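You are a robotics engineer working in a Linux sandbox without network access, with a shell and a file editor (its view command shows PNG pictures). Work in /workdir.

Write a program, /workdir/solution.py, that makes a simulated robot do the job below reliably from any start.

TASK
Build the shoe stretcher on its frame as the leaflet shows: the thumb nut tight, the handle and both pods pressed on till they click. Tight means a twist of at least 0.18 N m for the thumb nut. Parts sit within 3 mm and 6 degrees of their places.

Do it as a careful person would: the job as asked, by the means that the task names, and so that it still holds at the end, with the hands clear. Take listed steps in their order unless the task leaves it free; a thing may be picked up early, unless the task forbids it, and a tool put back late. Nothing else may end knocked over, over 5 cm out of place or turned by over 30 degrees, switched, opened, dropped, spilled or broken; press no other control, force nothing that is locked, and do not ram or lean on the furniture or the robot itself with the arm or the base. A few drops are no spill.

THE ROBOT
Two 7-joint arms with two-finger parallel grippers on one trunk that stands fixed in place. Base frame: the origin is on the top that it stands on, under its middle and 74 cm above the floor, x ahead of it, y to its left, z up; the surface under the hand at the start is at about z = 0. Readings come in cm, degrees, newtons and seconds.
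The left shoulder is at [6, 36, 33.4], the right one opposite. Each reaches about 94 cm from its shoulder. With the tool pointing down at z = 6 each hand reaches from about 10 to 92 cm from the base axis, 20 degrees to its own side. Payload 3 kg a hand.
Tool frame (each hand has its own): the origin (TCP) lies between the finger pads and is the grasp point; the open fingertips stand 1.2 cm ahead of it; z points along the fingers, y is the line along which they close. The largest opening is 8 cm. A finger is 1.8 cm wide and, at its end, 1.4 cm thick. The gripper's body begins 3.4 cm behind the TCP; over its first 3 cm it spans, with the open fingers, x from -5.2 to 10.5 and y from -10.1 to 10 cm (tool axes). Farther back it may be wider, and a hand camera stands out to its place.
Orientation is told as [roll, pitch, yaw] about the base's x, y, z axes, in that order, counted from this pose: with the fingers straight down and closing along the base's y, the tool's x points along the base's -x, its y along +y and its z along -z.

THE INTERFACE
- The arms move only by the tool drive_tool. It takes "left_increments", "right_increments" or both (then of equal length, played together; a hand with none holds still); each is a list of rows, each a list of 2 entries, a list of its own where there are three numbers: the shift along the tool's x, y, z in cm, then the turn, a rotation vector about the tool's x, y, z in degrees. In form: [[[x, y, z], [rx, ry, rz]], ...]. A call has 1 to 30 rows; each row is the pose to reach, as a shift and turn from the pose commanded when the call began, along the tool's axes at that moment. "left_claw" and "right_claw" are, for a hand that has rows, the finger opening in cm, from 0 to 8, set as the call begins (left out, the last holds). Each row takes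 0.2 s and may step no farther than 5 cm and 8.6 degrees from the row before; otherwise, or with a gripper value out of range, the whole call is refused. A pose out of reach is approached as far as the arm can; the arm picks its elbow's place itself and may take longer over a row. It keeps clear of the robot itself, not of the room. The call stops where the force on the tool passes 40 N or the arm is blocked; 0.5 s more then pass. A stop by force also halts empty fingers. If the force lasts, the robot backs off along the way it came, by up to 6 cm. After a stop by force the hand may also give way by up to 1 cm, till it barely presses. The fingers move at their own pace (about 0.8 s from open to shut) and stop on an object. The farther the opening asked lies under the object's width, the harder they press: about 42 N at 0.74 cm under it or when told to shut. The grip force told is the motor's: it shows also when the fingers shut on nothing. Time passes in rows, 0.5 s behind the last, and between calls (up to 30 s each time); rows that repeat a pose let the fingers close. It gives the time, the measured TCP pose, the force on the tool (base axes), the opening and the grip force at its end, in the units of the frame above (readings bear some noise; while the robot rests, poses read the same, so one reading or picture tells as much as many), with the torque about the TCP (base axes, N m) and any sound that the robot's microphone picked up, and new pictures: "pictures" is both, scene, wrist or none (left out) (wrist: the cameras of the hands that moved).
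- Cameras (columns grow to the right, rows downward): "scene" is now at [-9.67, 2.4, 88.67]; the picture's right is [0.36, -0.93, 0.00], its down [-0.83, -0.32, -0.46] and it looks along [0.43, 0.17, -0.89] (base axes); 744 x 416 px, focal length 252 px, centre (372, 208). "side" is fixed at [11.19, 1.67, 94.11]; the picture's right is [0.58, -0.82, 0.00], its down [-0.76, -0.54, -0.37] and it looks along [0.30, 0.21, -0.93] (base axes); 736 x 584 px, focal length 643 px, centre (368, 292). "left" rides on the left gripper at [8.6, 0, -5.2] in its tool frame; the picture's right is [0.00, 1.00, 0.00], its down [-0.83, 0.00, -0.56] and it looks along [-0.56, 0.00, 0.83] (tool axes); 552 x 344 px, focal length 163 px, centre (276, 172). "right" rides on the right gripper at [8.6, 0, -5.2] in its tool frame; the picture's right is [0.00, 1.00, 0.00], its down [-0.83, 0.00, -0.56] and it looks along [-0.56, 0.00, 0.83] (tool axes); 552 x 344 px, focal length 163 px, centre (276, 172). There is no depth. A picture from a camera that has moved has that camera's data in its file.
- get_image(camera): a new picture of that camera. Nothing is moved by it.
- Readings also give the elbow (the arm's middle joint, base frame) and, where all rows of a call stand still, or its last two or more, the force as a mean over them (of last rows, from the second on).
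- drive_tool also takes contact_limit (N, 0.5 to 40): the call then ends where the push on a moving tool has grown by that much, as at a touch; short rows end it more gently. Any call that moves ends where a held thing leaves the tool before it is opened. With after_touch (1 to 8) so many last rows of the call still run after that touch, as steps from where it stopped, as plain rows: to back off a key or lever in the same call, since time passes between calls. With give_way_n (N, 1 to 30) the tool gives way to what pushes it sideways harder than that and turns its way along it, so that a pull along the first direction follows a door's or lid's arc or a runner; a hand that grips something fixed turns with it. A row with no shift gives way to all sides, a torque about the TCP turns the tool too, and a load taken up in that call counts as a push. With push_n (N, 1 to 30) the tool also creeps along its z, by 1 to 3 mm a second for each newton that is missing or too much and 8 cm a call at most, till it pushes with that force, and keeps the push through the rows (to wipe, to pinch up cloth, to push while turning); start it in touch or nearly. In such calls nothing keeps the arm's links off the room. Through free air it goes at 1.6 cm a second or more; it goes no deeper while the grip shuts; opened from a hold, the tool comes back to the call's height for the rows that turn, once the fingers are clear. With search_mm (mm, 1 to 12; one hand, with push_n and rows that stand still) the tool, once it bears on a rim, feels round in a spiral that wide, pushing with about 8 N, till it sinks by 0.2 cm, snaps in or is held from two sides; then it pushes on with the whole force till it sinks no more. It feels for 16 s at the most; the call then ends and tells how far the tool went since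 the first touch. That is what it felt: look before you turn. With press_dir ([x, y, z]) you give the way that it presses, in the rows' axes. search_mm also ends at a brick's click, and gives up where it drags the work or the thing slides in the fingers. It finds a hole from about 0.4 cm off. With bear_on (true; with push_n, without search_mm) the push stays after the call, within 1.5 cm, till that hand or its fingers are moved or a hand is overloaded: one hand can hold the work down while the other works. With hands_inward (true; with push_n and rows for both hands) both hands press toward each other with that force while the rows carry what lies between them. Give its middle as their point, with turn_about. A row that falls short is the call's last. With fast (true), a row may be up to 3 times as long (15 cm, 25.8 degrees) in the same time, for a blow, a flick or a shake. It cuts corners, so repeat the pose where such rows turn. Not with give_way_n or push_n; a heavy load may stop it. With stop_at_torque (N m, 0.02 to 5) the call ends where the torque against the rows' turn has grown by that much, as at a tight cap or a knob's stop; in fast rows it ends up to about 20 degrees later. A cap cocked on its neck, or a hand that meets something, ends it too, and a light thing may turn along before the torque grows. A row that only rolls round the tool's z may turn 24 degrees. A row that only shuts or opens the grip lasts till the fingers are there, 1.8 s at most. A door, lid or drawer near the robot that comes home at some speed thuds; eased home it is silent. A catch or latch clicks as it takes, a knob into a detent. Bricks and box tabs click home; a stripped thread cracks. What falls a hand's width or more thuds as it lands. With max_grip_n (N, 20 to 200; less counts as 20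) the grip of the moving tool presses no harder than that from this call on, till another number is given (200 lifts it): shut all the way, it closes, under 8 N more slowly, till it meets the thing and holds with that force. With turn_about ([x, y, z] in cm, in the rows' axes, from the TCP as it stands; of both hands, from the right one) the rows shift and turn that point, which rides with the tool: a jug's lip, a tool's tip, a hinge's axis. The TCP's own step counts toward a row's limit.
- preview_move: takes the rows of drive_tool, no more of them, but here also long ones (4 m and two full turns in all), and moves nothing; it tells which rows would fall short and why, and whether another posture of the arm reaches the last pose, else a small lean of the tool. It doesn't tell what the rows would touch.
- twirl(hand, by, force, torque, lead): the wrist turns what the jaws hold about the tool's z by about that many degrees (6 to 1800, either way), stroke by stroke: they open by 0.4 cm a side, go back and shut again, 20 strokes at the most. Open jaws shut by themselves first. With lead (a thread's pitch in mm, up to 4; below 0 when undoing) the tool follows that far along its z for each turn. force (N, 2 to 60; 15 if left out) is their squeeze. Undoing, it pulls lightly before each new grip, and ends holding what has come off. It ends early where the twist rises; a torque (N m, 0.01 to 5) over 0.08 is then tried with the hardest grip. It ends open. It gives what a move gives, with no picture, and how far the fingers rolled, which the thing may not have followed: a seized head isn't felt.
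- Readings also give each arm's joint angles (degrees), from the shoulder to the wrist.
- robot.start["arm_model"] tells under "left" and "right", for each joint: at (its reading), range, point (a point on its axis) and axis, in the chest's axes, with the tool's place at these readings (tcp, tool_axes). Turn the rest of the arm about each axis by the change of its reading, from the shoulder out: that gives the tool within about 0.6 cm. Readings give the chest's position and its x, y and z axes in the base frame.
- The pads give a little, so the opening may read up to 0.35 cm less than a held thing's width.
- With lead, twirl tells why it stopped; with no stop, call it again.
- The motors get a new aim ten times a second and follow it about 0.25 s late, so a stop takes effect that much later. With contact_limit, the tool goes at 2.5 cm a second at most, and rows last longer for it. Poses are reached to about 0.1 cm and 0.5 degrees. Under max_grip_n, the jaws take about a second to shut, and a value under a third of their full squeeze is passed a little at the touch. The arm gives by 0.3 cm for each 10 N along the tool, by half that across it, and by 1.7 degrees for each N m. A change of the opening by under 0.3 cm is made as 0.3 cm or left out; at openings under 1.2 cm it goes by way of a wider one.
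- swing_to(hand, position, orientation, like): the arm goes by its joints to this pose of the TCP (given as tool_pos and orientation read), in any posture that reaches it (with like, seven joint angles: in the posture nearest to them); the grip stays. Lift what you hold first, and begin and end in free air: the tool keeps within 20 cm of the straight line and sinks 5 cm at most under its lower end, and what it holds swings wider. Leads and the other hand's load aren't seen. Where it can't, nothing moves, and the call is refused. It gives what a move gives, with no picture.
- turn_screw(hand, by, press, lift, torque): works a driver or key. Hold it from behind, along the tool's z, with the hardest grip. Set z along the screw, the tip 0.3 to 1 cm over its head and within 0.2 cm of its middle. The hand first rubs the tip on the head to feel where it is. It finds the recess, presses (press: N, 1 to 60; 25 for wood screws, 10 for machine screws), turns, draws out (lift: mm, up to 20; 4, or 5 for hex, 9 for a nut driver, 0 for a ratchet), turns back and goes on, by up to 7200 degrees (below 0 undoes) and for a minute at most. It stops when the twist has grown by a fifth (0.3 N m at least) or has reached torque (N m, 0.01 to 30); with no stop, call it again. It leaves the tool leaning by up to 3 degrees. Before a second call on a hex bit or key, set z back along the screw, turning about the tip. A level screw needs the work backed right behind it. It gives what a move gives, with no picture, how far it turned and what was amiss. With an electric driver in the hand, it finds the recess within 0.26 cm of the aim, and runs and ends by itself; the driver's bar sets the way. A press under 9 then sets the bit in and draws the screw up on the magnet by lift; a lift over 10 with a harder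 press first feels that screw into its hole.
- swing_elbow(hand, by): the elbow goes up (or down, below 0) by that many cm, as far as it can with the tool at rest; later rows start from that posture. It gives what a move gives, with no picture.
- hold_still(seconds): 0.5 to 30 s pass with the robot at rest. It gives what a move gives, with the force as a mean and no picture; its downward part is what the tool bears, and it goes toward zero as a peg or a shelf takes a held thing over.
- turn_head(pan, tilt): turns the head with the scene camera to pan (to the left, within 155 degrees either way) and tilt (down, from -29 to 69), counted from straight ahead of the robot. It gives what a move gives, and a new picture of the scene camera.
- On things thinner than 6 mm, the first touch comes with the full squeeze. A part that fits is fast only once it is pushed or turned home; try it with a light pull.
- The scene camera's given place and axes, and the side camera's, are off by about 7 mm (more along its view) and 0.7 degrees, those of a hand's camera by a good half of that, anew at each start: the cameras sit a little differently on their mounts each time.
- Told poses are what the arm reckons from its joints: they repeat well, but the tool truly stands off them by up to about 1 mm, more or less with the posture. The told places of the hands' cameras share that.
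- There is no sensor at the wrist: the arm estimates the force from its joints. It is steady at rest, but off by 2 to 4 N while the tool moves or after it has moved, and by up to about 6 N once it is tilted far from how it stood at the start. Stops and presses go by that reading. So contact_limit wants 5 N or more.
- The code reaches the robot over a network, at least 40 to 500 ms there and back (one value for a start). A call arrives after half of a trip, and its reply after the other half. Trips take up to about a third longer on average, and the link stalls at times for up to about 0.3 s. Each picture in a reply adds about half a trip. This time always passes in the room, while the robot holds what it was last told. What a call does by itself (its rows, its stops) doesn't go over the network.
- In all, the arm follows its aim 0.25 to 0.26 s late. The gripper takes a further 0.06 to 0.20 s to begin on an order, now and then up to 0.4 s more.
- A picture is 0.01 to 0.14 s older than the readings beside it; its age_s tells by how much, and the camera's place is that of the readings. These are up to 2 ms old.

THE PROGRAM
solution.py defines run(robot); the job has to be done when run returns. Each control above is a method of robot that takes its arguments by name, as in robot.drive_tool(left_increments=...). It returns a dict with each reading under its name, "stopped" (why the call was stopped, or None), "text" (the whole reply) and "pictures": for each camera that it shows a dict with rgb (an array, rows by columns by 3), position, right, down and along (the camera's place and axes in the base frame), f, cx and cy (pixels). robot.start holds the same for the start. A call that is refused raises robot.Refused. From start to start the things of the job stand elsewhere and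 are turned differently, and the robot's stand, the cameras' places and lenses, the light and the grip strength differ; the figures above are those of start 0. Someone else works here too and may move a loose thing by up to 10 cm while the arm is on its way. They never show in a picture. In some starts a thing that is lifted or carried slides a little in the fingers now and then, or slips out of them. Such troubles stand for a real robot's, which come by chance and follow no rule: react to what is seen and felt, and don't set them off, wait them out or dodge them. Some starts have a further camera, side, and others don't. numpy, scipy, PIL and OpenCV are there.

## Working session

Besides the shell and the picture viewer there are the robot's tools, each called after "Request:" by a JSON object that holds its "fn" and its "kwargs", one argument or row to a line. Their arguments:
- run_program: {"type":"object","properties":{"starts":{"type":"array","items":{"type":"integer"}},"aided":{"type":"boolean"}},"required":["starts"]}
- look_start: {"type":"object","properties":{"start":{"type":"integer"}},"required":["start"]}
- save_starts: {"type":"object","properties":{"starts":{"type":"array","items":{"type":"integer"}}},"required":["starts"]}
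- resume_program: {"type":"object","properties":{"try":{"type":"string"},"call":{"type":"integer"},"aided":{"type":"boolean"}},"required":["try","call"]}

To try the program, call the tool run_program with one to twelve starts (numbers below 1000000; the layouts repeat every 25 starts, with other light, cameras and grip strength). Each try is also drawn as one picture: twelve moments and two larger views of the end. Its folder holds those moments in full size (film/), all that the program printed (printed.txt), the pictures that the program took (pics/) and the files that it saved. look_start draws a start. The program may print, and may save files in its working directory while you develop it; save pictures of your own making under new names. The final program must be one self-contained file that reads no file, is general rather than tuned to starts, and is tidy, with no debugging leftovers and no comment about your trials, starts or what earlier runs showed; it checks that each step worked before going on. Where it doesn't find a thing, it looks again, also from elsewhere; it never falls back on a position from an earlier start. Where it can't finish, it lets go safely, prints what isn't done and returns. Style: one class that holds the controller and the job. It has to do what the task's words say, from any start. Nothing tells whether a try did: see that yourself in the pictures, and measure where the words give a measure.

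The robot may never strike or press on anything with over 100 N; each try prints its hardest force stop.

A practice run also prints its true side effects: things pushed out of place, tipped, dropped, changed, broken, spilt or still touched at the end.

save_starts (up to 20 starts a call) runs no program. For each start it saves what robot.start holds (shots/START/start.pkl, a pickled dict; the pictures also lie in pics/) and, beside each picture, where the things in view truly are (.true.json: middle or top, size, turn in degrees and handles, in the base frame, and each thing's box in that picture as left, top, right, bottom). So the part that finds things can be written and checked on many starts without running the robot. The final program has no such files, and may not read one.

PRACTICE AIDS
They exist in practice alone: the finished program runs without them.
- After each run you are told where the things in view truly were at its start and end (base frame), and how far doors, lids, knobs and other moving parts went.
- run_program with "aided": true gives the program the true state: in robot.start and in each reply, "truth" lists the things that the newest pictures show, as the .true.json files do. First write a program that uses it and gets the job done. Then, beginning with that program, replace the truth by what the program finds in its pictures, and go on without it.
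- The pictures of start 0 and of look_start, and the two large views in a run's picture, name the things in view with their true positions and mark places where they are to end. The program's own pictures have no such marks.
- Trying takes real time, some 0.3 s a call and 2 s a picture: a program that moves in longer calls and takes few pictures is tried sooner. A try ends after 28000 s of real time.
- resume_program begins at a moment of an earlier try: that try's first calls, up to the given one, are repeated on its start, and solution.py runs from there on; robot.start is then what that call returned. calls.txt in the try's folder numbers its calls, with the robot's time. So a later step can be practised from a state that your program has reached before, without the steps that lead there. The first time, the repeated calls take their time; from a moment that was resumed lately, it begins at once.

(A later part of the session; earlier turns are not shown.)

```bash
cd /workdir && ls -la src dev && wc -l src/*.py && cat mk.sh
```

```text
dev:
total 216
drwxr-xr-x 2 agent agent  4096 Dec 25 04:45 .
drwxr-xr-x 9 agent agent  4096 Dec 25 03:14 ..
-rw-r--r-- 1 agent agent  2757 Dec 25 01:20 ba.py
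-rw-r--r-- 1 agent agent  1506 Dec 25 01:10 base.py
-rw-r--r-- 1 agent agent 23651 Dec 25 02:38 db.pk
-rw-r--r-- 1 agent agent   280 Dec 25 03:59 ed.py
-rw-r--r-- 1 agent agent  3356 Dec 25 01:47 ex2.py
-rw-r--r-- 1 agent agent  2590 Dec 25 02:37 g_lathe.py
-rw-r--r-- 1 agent agent  5122 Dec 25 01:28 g_rest.py
-rw-r--r-- 1 agent agent  1701 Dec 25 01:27 g_toe.py
-rw-r--r-- 1 agent agent  4521 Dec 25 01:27 geo.py
-rw-r--r-- 1 agent agent  4486 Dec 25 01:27 gfit.py
-rw-r--r-- 1 agent agent   875 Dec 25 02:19 layouts.py
-rwxr-xr-x 1 agent agent   264 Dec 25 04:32 lg.sh
-rw-r--r-- 1 agent agent  3402 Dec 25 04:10 lib.py
-rw-r--r-- 1 agent agent  1071 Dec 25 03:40 lint.py
-rw-r--r-- 1 agent agent  1845 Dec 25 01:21 m.py
-rw-r--r-- 1 agent agent  2850 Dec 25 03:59 mock.py
-rw-r--r-- 1 agent agent   251 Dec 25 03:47 mockall.sh
-rw-r--r-- 1 agent agent   768 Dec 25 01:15 rect.py
-rw-r--r-- 1 agent agent  1217 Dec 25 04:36 t_asm.py
-rw-r--r-- 1 agent agent   551 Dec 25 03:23 t_cal.py
-rw-r--r-- 1 agent agent  2064 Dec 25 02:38 t_col.py
-rw-r--r-- 1 agent agent   870 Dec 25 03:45 t_dbg.py
-rw-r--r-- 1 agent agent  1279 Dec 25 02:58 t_dbg2.py
-rw-r--r-- 1 agent agent   901 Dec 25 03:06 t_dbg3.py
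-rw-r--r-- 1 agent agent  1757 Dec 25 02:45 t_find.py
-rw-r--r-- 1 agent agent   569 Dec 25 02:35 t_fing.py
-rw-r--r-- 1 agent agent  1224 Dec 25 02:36 t_fit.py
-rw-r--r-- 1 agent agent  1291 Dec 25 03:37 t_ik.py
-rw-r--r-- 1 agent agent   966 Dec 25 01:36 t_kin.py
-rw-r--r-- 1 agent agent   671 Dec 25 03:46 t_map.py
-rw-r--r-- 1 agent agent  1257 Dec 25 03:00 t_near.py
-rw-r--r-- 1 agent agent  1015 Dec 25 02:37 t_nut.py
-rw-r--r-- 1 agent agent  1272 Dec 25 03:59 t_plan.py
-rw-r--r-- 1 agent agent   632 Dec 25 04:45 t_slide.py
-rw-r--r-- 1 agent agent   822 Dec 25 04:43 t_which.py
-rw-r--r-- 1 agent agent  4416 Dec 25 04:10 tail.py
-rw-r--r-- 1 agent agent  1162 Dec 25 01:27 toe.pk
-rw-r--r-- 1 agent agent  1978 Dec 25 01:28 toe2.pk
-rw-r--r-- 1 agent agent   352 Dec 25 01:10 tri.py
-rw-r--r-- 1 agent agent  1332 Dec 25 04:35 v_look.py
-rw-r--r-- 1 agent agent  1971 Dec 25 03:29 x_grip.py
-rw-r--r-- 1 agent agent  1022 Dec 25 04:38 x_noise.py
-rw-r--r-- 1 agent agent  1289 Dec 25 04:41 x_park.py

src:
total 96
drwxr-xr-x 2 agent agent  4096 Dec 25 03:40 .
drwxr-xr-x 9 agent agent  4096 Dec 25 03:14 ..
-rw-r--r-- 1 agent agent  2246 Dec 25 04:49 a_math.py
-rw-r--r-- 1 agent agent  9372 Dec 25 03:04 b_shapes.py
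-rw-r--r-- 1 agent agent  4038 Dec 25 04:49 c_arm.py
-rw-r--r-- 1 agent agent 15842 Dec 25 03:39 d_vision.py
-rw-r--r-- 1 agent agent  5268 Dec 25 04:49 e_parts.py
-rw-r--r-- 1 agent agent 13661 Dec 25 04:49 f_plan.py
-rw-r--r-- 1 agent agent  4270 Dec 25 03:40 g_see.py
-rw-r--r-- 1 agent agent 17599 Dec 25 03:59 h_job.py
   85 src/a_math.py
  171 src/b_shapes.py
   72 src/c_arm.py
  296 src/d_vision.py
   89 src/e_parts.py
  264 src/f_plan.py
   88 src/g_see.py
  384 src/h_job.py
 1449 total
#!/bin/bash
# mk.sh [dev [extra]] : builds solution.py
cd /workdir; cat src/[a-y]_*.py > solution.py
[ -n "$1" ] && cat dev/tail.py $2 >> solution.py
python -m py_compile solution.py && wc -l solution.py
```

```bash
cd /workdir && cat src/a_math.py src/c_arm.py
```

```text
"""Builds the shoe stretcher on its frame with two arms and their hand cameras.

Lengths are in cm, angles in degrees. A pose is a 4 x 4 matrix. Every part is a small mesh; it is
found and measured by matching the edges of that mesh with the pictures.
"""
from collections import Counter
from contextlib import suppress
from itertools import product
from types import SimpleNamespace as Record

import cv2
import numpy as np
from numpy.linalg import inv, norm
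from scipy.spatial.transform import Rotation


# ---------------------------------------------------------------- poses

def unit(v):
    return v / (norm(v, axis=-1, keepdims=True) + 1e-12)


def pose(shift=(0, 0, 0), roll=0, pitch=0, yaw=0):
    T = np.eye(4)
    T[:3, :3] = Rotation.from_euler("xyz", [roll, pitch, yaw], degrees=True).as_matrix()
    T[:3, 3] = shift
    return T


def nudge(step):
    """The pose of a shift and a rotation vector."""
    T = np.eye(4)
    T[:3, :3] = Rotation.from_rotvec(step[3:], degrees=True).as_matrix()
    T[:3, 3] = step[:3]
    return T


def step_of(T):
    return np.r_[T[:3, 3], Rotation.from_matrix(T[:3, :3]).as_rotvec(degrees=True)]


def apart(A, B):
    """Distance and angle between two poses."""
    step = step_of(inv(A) @ B)
    return norm(step[:3]), norm(step[3:])


def carry(T, points):
    """Points moved by a pose, or by each of a row of poses."""
    shift = T[:3, 3] if T.ndim == 2 else T[:, None, :3, 3]
    return np.asarray(points, float) @ T[..., :3, :3].swapaxes(-1, -2) + shift


def shifted(T, shift):
    T = T.copy()
    T[:3, 3] += shift
    return T


def raised(T, height):
    return shifted(T, (0, 0, height))


def at_height(T, z):
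    return raised(T, z - T[2, 3])


def heading(T):
    return np.degrees(np.arctan2(T[1, 0], T[0, 0]))


def line(A, B, cm, degrees):
    """Poses from A (left out) to B in even steps no longer than those given."""
    step = step_of(inv(A) @ B)
    count = int(np.ceil(max(norm(step[:3]) / cm, norm(step[3:]) / degrees, 1e-3)))
    return [A @ nudge(step * (i + 1) / count) for i in range(count)]


DOWN = np.diag([-1.0, 1, -1, 1])
FLIP = np.diag([-1.0, -1, 1, 1])


def tool_pose(position, roll=0, pitch=0, yaw=0):
    return pose(position, roll, pitch, yaw) @ DOWN


# ---------------------------------------------------------------- arm kinematics

COLUMN_RADII = np.array([9.6, 9.6, 6.7, 5.3, 8.1, 8.3, 9.6, 9.6, 8, 14])
LIMB_RADII = np.array([6, 5.5, 4, 2.9, 4.9, 7.2, 5, 5, 4.5, 4.2, 4.2, 1.8, 3, 3])


def arm_of(start, hand):
    """An arm's joints in the base frame, and the mount of its camera."""
    model, chest = start["arm_model"][hand], start["chest position"]
    tool = pose(np.add(model["tcp"], chest))
    tool[:3, :3] = Rotation.from_matrix(np.transpose(model["tool_axes"])).as_matrix()
    axis, point = unit(np.array(model["axis"], float)), np.add(model["point"], chest)
    cross = np.cross(np.eye(3), axis[:, None])
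    low, high = np.transpose(model["range"])
    mount = inv(tool_pose(start[f"{hand}_tool_pos"], *start[f"{hand}_orientation"])) @ camera_pose(start["pictures"][hand])
    return Record(hand=hand, at=np.array(model["at"]), low=low, high=high, axis=axis, cross=cross, square=cross @ cross,
                  point=point, base=point[0, :2], tool=tool, mount=mount, mishaps=Counter())


def forward(arm, joints):
    """Tool poses, joint points and joint axes for rows of joint angles."""
    angle = np.radians(joints - arm.at)[..., None, None]
    turns = np.eye(3) + np.sin(angle) * arm.cross + (1 - np.cos(angle)) * arm.square
    R, t = np.tile(np.eye(3), (len(joints), 1, 1)), np.zeros((len(joints), 3))
    points, axes = [], []
    for i in range(7):
        points.append(R @ arm.point[i] + t)
        axes.append(R @ arm.axis[i])
        R = R @ turns[:, i]
        t = points[-1] - R @ arm.point[i]
    tool = np.tile(np.eye(4), (len(joints), 1, 1))
    tool[:, :3, :3], tool[:, :3, 3] = R @ arm.tool[:3, :3], R @ arm.tool[:3, 3] + t
    return tool, np.stack(points, 1), np.stack(axes, 1)


def inverse(arm, goal, joints, rounds):
    """Moves rows of joint angles by least steps toward a tool pose; tells which of them got there."""
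    low, high = arm.low + 1.5, arm.high - 1.5
    for remaining in range(rounds, -1, -1):
        tool, points, axes = forward(arm, joints)
        turn = Rotation.from_matrix(goal[:3, :3] @ tool[:, :3, :3].transpose(0, 2, 1)).as_rotvec()
        error = np.c_[goal[:3, 3] - tool[:, :3, 3], 20 * turn]
        there = norm(error, axis=1) < 0.15
        if there.all() or not remaining:
            return joints, there
        J = np.concatenate([np.cross(axes, tool[:, None, :3, 3] - points), 20 * axes], 2)
        J = J * np.where((joints <= low) | (joints >= high), 0.2, 1)[..., None]
        move = np.degrees(J @ np.linalg.solve(J.transpose(0, 2, 1) @ J + np.eye(6), error[..., None]))[..., 0]
        move *= np.minimum(1, 30 / (np.abs(move).max(1, keepdims=True) + 1e-9))
        joints = np.clip(joints + move, low, high)


def arm_balls(arm, joints):
    """Centres of the balls that fill both arms' columns (COLUMN_RADII) and this arm's forearm and hand (LIMB_RADII)."""
    tool, point, axis = forward(arm, joints)
    shoulder, wrist = point[:, 1], point[:, 5]
    column = [shoulder - (0, 0, h) for h in (27, 21, 15, 9)] + [shoulder + s * axis[:, 1] for s in (-6, 6)]
    column += [shoulder * (1, -1, 1) - (0, 0, h) for h in (27, 21, 15, 0)]
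    limb = [wrist + back * axis[:, 4] - aside * axis[:, 5] for back, aside in ((28, 0), (22, 0), (15, 5), (8, 6.6), (0, 7), (0, 0))]
    hand = [(0, 0, -24), (0, 0, -19), (0, 0, -14), (0, -7, -6.5), (0, 7, -6.5), (8, 0, -6), (0, -3.5, -1), (0, 3.5, -1)]
    return np.stack(column, 1), np.concatenate([np.stack(limb, 1), carry(tool, hand)], 1)


def postures(arm, tool):
    """Different sets of joint angles that reach a tool pose."""
    x, y, _ = tool[:3, 3] - arm.point[0]
    bearing = np.degrees(np.arctan2(y, x))
    wrists = ((0, 60), (-70, 25), (70, 25))
    seeds = [(swing - bearing, 15, -swing, 130, *wrist, roll) for swing, wrist, roll in product(range(-70, 71, 35), wrists, (-160, -45, 70))]
    joints, there = inverse(arm, tool, np.clip(seeds, arm.low, arm.high), 14)
    return joints[there & ((np.abs(joints[:, 4]) < 100) | (joints[:, 5] > 15))]
```

```bash
cd /workdir && cat src/b_shapes.py src/e_parts.py
```

```text
# ---------------------------------------------------------------- meshes

def lathe(profile, at=(0, 0, 0), sides=16):
    """Rings round z from pairs of radius and height."""
    angle = np.arange(sides) * 2 * np.pi / sides
    return np.array([np.c_[r * np.cos(angle), r * np.sin(angle), np.full(sides, z)] for r, z in profile]) + at


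def along_x(rings):
    return rings[..., [2, 0, 1]]


def prism(outline, low, high):
    return np.array([np.c_[outline, np.full(len(outline), z)] for z in (low, high)], float)


def box(x0, x1, y0, y1, z0, z1):
    return prism([(x0, y0), (x1, y0), (x1, y1), (x0, y1)], z0, z1)


def mirrored(xs, ys):
    return np.r_[np.c_[xs, ys], np.c_[xs, np.negative(ys)][::-1]]


def rim(x, y, z, radius, slope=(0, 0)):
    """The mouth of a hole that opens upward."""
    ring = lathe([(radius, 0)])[0]
    ring[:, 2] = ring[:, :2] @ slope
    return ring + (x, y, z)


def faces(rings):
    """Triangles of a closed stack of rings, and its edges, each with its ends and the normals on both sides."""
    ends = [np.broadcast_to(ring.mean(0), ring.shape)[None] for ring in (rings[0], rings[-1])]
    grid = np.concatenate([ends[0], rings, ends[1]])
    turn = np.roll(grid, -1, 1)
    area = np.cross(turn[1:] - grid[:-1], grid[1:] - turn[:-1])
    out = 1 if (area * grid[1:]).sum() > 0 else -1
    normal = out * unit(area)
    triangles = [np.stack(corners[::out], 2).reshape(-1, 3, 3)
                 for corners in ((grid[:-1], turn[:-1], turn[1:]), (grid[:-1], turn[1:], grid[1:]))]
    edges = [np.stack(edge, 2).reshape(-1, 4, 3)
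             for edge in ((grid[1:-1], turn[1:-1], normal[:-1], normal[1:]),
                          (grid[1:-2], grid[2:-1], normal[1:-1], np.roll(normal, 1, 1)[1:-1]))]
    return np.concatenate(triangles), np.concatenate(edges)


def edge_samples(edges, is_rim, spacing):
    """Points along edges, with the planes on both sides and how squarely both must face an eye to show a crease."""
    length = norm(edges[:, 1] - edges[:, 0], axis=1)
    count = np.ceil(length / spacing - 1e-3).astype(int)
    share = np.concatenate([(np.arange(n) + 0.5) / n for n in count if n])[:, None]
    start, end, left, right = np.repeat(edges, count, 0).transpose(1, 0, 2)
    point, is_rim = start + share * (end - start), np.repeat(is_rim, count)
    planes = [np.float32(np.c_[normal, -(normal * point).sum(1)].T) for normal in (left, right)]
    return Record(point=point, tangent=unit(end - start), length=np.repeat(length / np.maximum(count, 1), count),
                  left=planes[0], right=planes[1], is_rim=is_rim,
                  least=np.float32(np.select([is_rim, (left * right).sum(1) < 0.55], [0.3, 0.1], 9)))


def skin(triangles, spacing):
    """Points spread evenly over triangles, and their normals."""
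    area = np.cross(triangles[:, 1] - triangles[:, 0], triangles[:, 2] - triangles[:, 0])
    total = np.cumsum(norm(area, axis=1)) / 2
    which = np.searchsorted(total, np.arange(spacing ** 2 / 2, total[-1], spacing ** 2))
    a, b = np.outer([0.7548776662, 0.5698402910], np.arange(len(which))) % 1
    a, b = np.where(a + b > 1, [1 - a, 1 - b], [a, b])
    return np.einsum("in,nij->nj", [1 - a - b, a, b], triangles[which]), unit(area[which])


def mesh(painted, rims=(), bulk=()):
    """A thing made of solids, listed by paint. Bulk hides things and is in the way, but is not matched."""
    solids = [(paint, *faces(rings)) for paint, group in painted.items() for rings in group]
    edges = [solid[2] for solid in solids]
    plain = sum(map(len, edges))
    for ring in rims:
        turn = np.roll(ring, -1, 0)
        normal = np.broadcast_to(unit(np.cross(ring - ring.mean(0), turn - ring).sum(0)), ring.shape)
        edges.append(np.stack([ring, turn, normal, normal], 1))
    edges = np.concatenate(edges)
    is_rim = np.arange(len(edges)) >= plain
    triangles = np.concatenate([solid[1] for solid in solids] + [faces(rings)[0] for rings in bulk])
    triangles = triangles[norm(np.cross(*np.diff(triangles, axis=1).transpose(1, 0, 2)), axis=1) > 1e-6]
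    low, high = triangles.min((0, 1)), triangles.max((0, 1))
    size = norm(high - low)
    coats = {paint: skin(np.concatenate([s[1] for s in solids if s[0] == paint]), 0.3 * size ** 0.55) for paint in painted}
    fine = edge_samples(edges, is_rim, 0.35)
    return Record(triangles=triangles, fine=fine, coarse=edge_samples(edges, is_rim, 0.5 + size / 16), coats=coats,
                  cloud=np.r_[skin(triangles, 0.16)[0], fine.point], hull=np.r_[skin(triangles, 0.7)[0], fine.point[fine.least < 1]],
                  centre=(low + high) / 2, half=(high - low) / 2, radius=size / 2)


# ---------------------------------------------------------------- the things of the job

def toe_half(side, socket):
    """x runs toward the toe, y from the inner face."""
    xs = np.array([-7, -5.8, -4.28, -3, -1.7, -0.8, 0.3, 1.8, 3.2, 4.5, 5.6, 6.4, 7])
    heights = [4.42, 4.41, 4.41, 4.41, 4.4, 3.96, 3.51, 3.11, 2.79, 2.54, 2.37, 2.12, 1.67]
    widths = [2.1, 2.19, 2.68, 3.14, 3.63, 3.78, 3.78, 3.68, 3.45, 2.91, 2.27, 1.54, 0.56]
    setbacks = [0, 0, 0, 0.13, 0.27, 0.34, 0.37, 0.36, 0.33, 0.23, 0.11, 0, 0]
    powers = 2 / np.interp(xs, [-7, -4.5, -1.7, 2, 7], [8, 5.9, 2.5, 2.64, 2.94])
    chamfers = np.interp(xs, [-7, -4.28], [0.71, 0])
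    angle = np.linspace(0, np.pi / 2, 9)
    rings = []
    for x, height, width, setback, power, inner in zip(xs, heights, widths, setbacks, powers, chamfers):
        y = inner + setback + (width - inner - setback) * np.abs(np.cos(angle)) ** power
        rings.append(np.c_[np.full(10, x), side * np.r_[inner, y], np.r_[0, height * np.sin(angle) ** power]])
    rims = [rim(-4.44, side * 1.17, 4.41, 0.31), rim(4.16, side * 0.88, 2.57, 0.31, (-0.18, -0.14 * side)),
            rim(*socket, 0.265)]
    return mesh({"wood": [np.array(rings)]}, rims)


def heel_block():
    bottom = mirrored([2.83, 0.98, -0.52, -1.66, -2.41, -2.69], [2.81, 2.83, 2.7, 2.18, 1.36, 0.42])
    top = mirrored([2.85, 1.11, -0.27, -1.3, -1.88, -2.16], [2.32, 2.4, 2.3, 1.89, 1.25, 0.48])
    body = np.array([np.c_[bottom, np.zeros(12)], np.c_[top, np.full(12, 4.4)]])
    slot = np.array([(2.84, -0.5, 0), (2.84, 0.5, 0), (2.84, 0.5, 2.9), (2.84, -0.5, 2.9)])
    return mesh({"wood": [body]}, [rim(0.05, y, 4.4, 0.32) for y in (-1.3, 1.3)] + [slot])


def stretcher_frame():
    """x runs toward the toe; the origin lies on the table under the middle of the plate."""
    def pin(x, y, top, radius=0.275):
        return lathe([(radius, 1.4), (radius, top - 0.2), (0.1, top)], (x, y, 0), 12)

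    steel = [box(-11.55, 11.55, -2.08, 2.08, 1.1, 1.4), pin(4.12, 0, 6.9, 0.29)]
    tray = [box(-12.8, 12.8, -3.3, 3.3, 0, 1)]
    for side in (-1, 1):
        steel += [pin(-7.28, 1.3 * side, 5.6), pin(1.92, 1.6 * side, 6.3), pin(10.5, 1.3 * side, 3.1)]
        tray += [box(-10.65, 10.65, 2.15 * side, 3.3 * side, 1, 1.38), box(11.6 * side, 12.8 * side, -2.95, 2.95, 1, 1.38)]
    for x in (-11.18, -2.27):
        prong = np.array([(0.45, 3.4), (1.09, 3.4), (1.09, 4.8), (0.69, 4.8), (0.45, 4.35)])
        steel += [box(x - 0.3, x + 0.3, -1.09, 1.09, 1.4, 3.4)]
        steel += [along_x(prism(prong * (side, 1), x - 0.3, x + 0.3)) for side in (-1, 1)]
    return mesh({"steel": steel}, bulk=tray)


def cone_spindle():
    shaft = [(0.24, -8.35), (0.39, -8.1), (0.39, 3.55), (0.79, 3.55), (0.79, 3.85), (0.39, 3.85),
             (0.39, 4.67), (0.79, 4.67), (0.79, 5), (0.39, 5), (0.39, 5.5)]
    return mesh({"steel": [along_x(lathe(shaft))], "brass": [along_x(lathe([(0.94, 5.5), (0.98, 5.76), (0.29, 8.45)]))]})


def round_part(paint, profile, bores=(), bulk=()):
    """x runs the way that the part is pushed on. Bores: pairs of radius and x."""
    rims = [along_x(rim(0, 0, x, radius))[::int(np.sign(x))] for radius, x in bores]
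    return mesh({paint: [along_x(lathe(profile, sides=20))]}, rims, bulk)


POD = [(0.15, -1.14), (0.46, -1.05), (0.68, -0.86), (0.8, -0.57), (0.79, 0.27), (0.25, 0.27), (0.25, 1), (0.13, 1.16)]
SOCKETS = {"white pod": (0.97, 2.08, 2.72), "blue pod": (1.96, -2.08, 2.42)}
SHAPES = {
    "frame": stretcher_frame(),
    "left half": toe_half(1, SOCKETS["white pod"]),
    "right half": toe_half(-1, SOCKETS["blue pod"]),
    "spindle": cone_spindle(),
    "heel": heel_block(),
    "yoke": mesh({"steel": [prism(mirrored([-1.91, -0.52, 1.93], [2.24, 2.26, 0.69]), -0.15, 0.15)]},
                 [rim(-1.14, 1.6, 0.15, 0.325), rim(-1.14, -1.6, 0.15, 0.325), rim(1.06, 0, 0.15, 0.34)]),
    "nut": round_part("brass", [(1.28, -0.7), (1.26, 0.28)], [(0.3, -0.7)], [along_x(lathe([(0.7, 0.28), (0.7, 0.7)]))]),
    "wheel": round_part("red", [(1.92, -0.7), (1.92, 0.7)], [(0.45, -0.7), (0.45, 0.7)]),
    "handle": round_part("black", [(0.5, -2.31), (0.92, -2.16), (1.15, -1.98), (1.23, -1.75), (1.23, 2.33)], [(0.41, 2.33)]),
    "white pod": round_part("white", POD),
    "blue pod": round_part("blue", POD),
    "rest": mesh({"wood": [box(-16.7, 9.4, -2.6, 2.6, 0, 0.4), box(-14.5, -12.1, -1.6, 1.6, 0.4, 2.1)]
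                  + [box(*span, -0.8, 0.8, 0.4, 2.3) for span in ((-6.6, -5.6), (1.9, 2.9), (6.4, 7.2))]}),
    "board": mesh({"wood": [box(-8.9, 16.1, -3, 3, 0, 0.4), box(-7.5, -5.3, -1.3, 1.3, 0.4, 2), box(-1, 0.6, -0.8, 0.8, 0.4, 1.6)]
                   + [lathe([(0.7, 0.4), (0.7, 2.1)], (x, 0, 0)) for x in (9.6, 14.2)]}),
}

# ---------------------------------------------------------------- how the parts are held and where they go

def grips(point, width, slack, yaw=0, leans=(0,), rolls=(0,), cost=0, firm=True, proud=0):
    """Tool poses in a part's axes, with the camera on either side; a leaning tool keeps its lowest corner as high.

    Only a firm grip serves for mounting. With the part on its seat, the fingers may reach by proud into the assembly.
    """
    found = []
    for lean, roll, flip in product(leans, rolls, (np.eye(4), FLIP)):
        lift = 0.9 * np.sin(np.radians(abs(lean))) - 1.2 * (1 - np.cos(np.radians(lean)))
        tool = pose(np.add(point, (0, 0, lift)), yaw=yaw) @ pose(roll=roll) @ pose(pitch=lean) @ DOWN @ flip
        found.append(Record(tool=tool, width=width, opening=min(width + slack, 8), firm=firm, proud=proud,
                            cost=cost + abs(lean) / 12 + abs(roll) / 8))
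    return found


def spins(step, ends=(0,)):
    return [pose(roll=roll, yaw=yaw) for roll in range(0, 360, step) for yaw in ends]


def part(seat, lead, gate, entry, press, grips, stances, alike=(np.eye(4),), way=(0, 0, -1), drop=0, lax=0.9):
    """Seat and way are in the frame's axes; the rest is in the part's own.

    lead: the point that meets a pin or a hole first, at gate before the seat; it has to go in by entry.
    press: the point to press on. drop: how far over its seat it is let go. lax: the angle that it may be off.
    """
    return Record(seat=seat, lead=np.array(lead, float), gate=gate, entry=entry, press=np.array(press, float), grips=grips,
                  stances=np.array(stances), alike=np.array(alike), way=np.array(way, float), drop=drop, lax=lax)


GATE_GAP = 0.35
RUN_UP = 0.6
LEANS = (0, -15, 15, -30, 30, -45, 45)
UPRIGHT = [np.eye(4)]
HALVES = ("left half", "right half")
SHORT_PIN = 1.7


def half_part(side):
    """Only deep grips hold a toe half. They leave no room for a finger at the seat, so it slides down the last of the way."""
    holds = []
    for x, y, z, width, cost in ((1.2, 1.95, 2, 3.55, 0), (2.8, 1.8, 1.7, 3.35, 1), (-3.6, 1.5, 2.3, 3, 0)):
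        holds += grips((x, side * y, z), width, 2, leans=LEANS[:3], cost=cost, firm=x > 0, proud=0.1)
        holds += grips((x, side * y, z), width, 2, leans=LEANS[3:], cost=cost + 1, firm=False)
    return part(pose((6.36, side * 0.42, 1.4)), (-4.44, side * 1.17, 0), 4.9, 0.6, (-6.1, side * 1.3, 4.41), holds, UPRIGHT, drop=2.9)


def pod_part(name, side):
    holds = grips((-1.15, 0, 0.55), 1.5, 1.3, leans=(-12, -16), cost=-1, proud=0.5)
    holds += grips((-0.3, 0, 0.58), 1.5, 1.1, leans=LEANS, firm=False)
    for yaw in (30, 60, 90, 120, 150):
        holds += grips((-0.15, 0, 0.58), 2, 1.1, yaw, LEANS, cost=3, firm=False)
    seat = pose(np.add((6.36, side * 0.42, 1.67), SOCKETS[name]), pitch=90)
    return part(seat, (1.16, 0, 0), 0.9, 0.5, (-1.14, 0, 0), holds, [pose((0, 0, 0.8))], spins(10), lax=4)


NUT_ON_TABLE = pose((0, 0, 0.7), pitch=90)
NUT_GRIPS = grips((0, 0, 1.5), 2.4, 1.2) + grips((0, 0, 1.4), 2.4, 1.0, leans=LEANS, cost=0.5, firm=False)
SPINDLE_GRIPS = (grips((0.6, 0, 0.62), 0.7, 1.8, proud=3) + grips((4.3, 0, 0.95), 1.5, 1.4, leans=LEANS, cost=1)
                 + [grip for x in (0.3, -2.6, -4.3, -7.5) for grip in grips((x, 0, 0.62), 0.7, 1.6, leans=LEANS, cost=1 - x / 2)])

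HEEL_GRIPS = (grips((1.2, 0, 3.2), 5.3, 2.2, leans=LEANS[:5]) + grips((1.2, 0, 4.2), 5.1, 2.2, leans=LEANS[:5], cost=1)
              + grips((0.3, 0, 4.2), 5.1, 2.2, 90, LEANS[:5], cost=1, firm=False))
YOKE_GRIPS = (grips((-1.2, 0, 0.8), 4.5, 1.5, leans=LEANS[:3], proud=0.3) + grips((0, 0, 0.85), 3.8, 0.9, 90, cost=1, proud=0.4)
              + grips((-1.2, 0, 0.45), 4.5, 1.2, leans=LEANS[:3], rolls=(-10, 10), firm=False))
WHEEL_GRIPS = grips((0, 0, 0.5), 3.6, 1.6, leans=LEANS[:3])
HANDLE_GRIPS = (grips((-0.6, 0, 0.82), 2.3, 1.4, leans=LEANS) + grips((-1.85, 0, 0.3), 2.3, 1.4, leans=LEANS, cost=0.5)
                + grips((0, 0, 0.82), 4.6, 1.2, 90, LEANS, firm=False))

PARTS = {
    "left half": half_part(1),
    "right half": half_part(-1),
    "spindle": part(pose((-6.53, 0, 3.8)), (4.26, 0, 0), 1.8, 1.1, (1, 0, 0), SPINDLE_GRIPS,
                    [pose((0, 0, 2.65)), pose((0, 0, 0.75), pitch=-2.4)], spins(15), lax=0.6),
    "heel": part(pose((-7.33, 0, 1.4)), (0.05, 0, 0), 4.2, 0.6, (0.05, 0, 4.4), HEEL_GRIPS, UPRIGHT),
    "yoke": part(pose((3.06, 0, 5.95)), (0, 0, -0.15), 1.1, 0.55, (-0.6, 0, 0.15), YOKE_GRIPS,
                 [pose((0, 0, 1.75)), pose((0, 0, 0.15))], lax=1.5),
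    "nut": part(pose((4.12, 0, 6.8), pitch=90), (0.7, 0, 0), 0.8, 0.2, (-0.7, 0, 0),
                [Record(**{**vars(grip), "tool": inv(NUT_ON_TABLE) @ grip.tool}) for grip in NUT_GRIPS],
                [NUT_ON_TABLE], spins(15), lax=1.5),
    "wheel": part(pose((-12.38, 0, 3.8)), (0, 0, 0), 3.2, 0.7, (-0.7, 0, 1.3), WHEEL_GRIPS,
                  [pose((0, 0, 3.4)), pose((0, 0, 1.92))], spins(15, (0, 180)), (1, 0, 0), lax=1.5),
    "handle": part(pose((-15.8, 0, 3.8)), (2.33, 0, 0), 1.4, 0.7, (-2.31, 0, 0), HANDLE_GRIPS,
                   [pose((0, 0, 2.58)), pose((0, 0, 1.23))], spins(10), (1, 0, 0), lax=1.5),
    "white pod": pod_part("white pod", 1),
    "blue pod": pod_part("blue pod", -1),
}
ORDER = list(PARTS)
```

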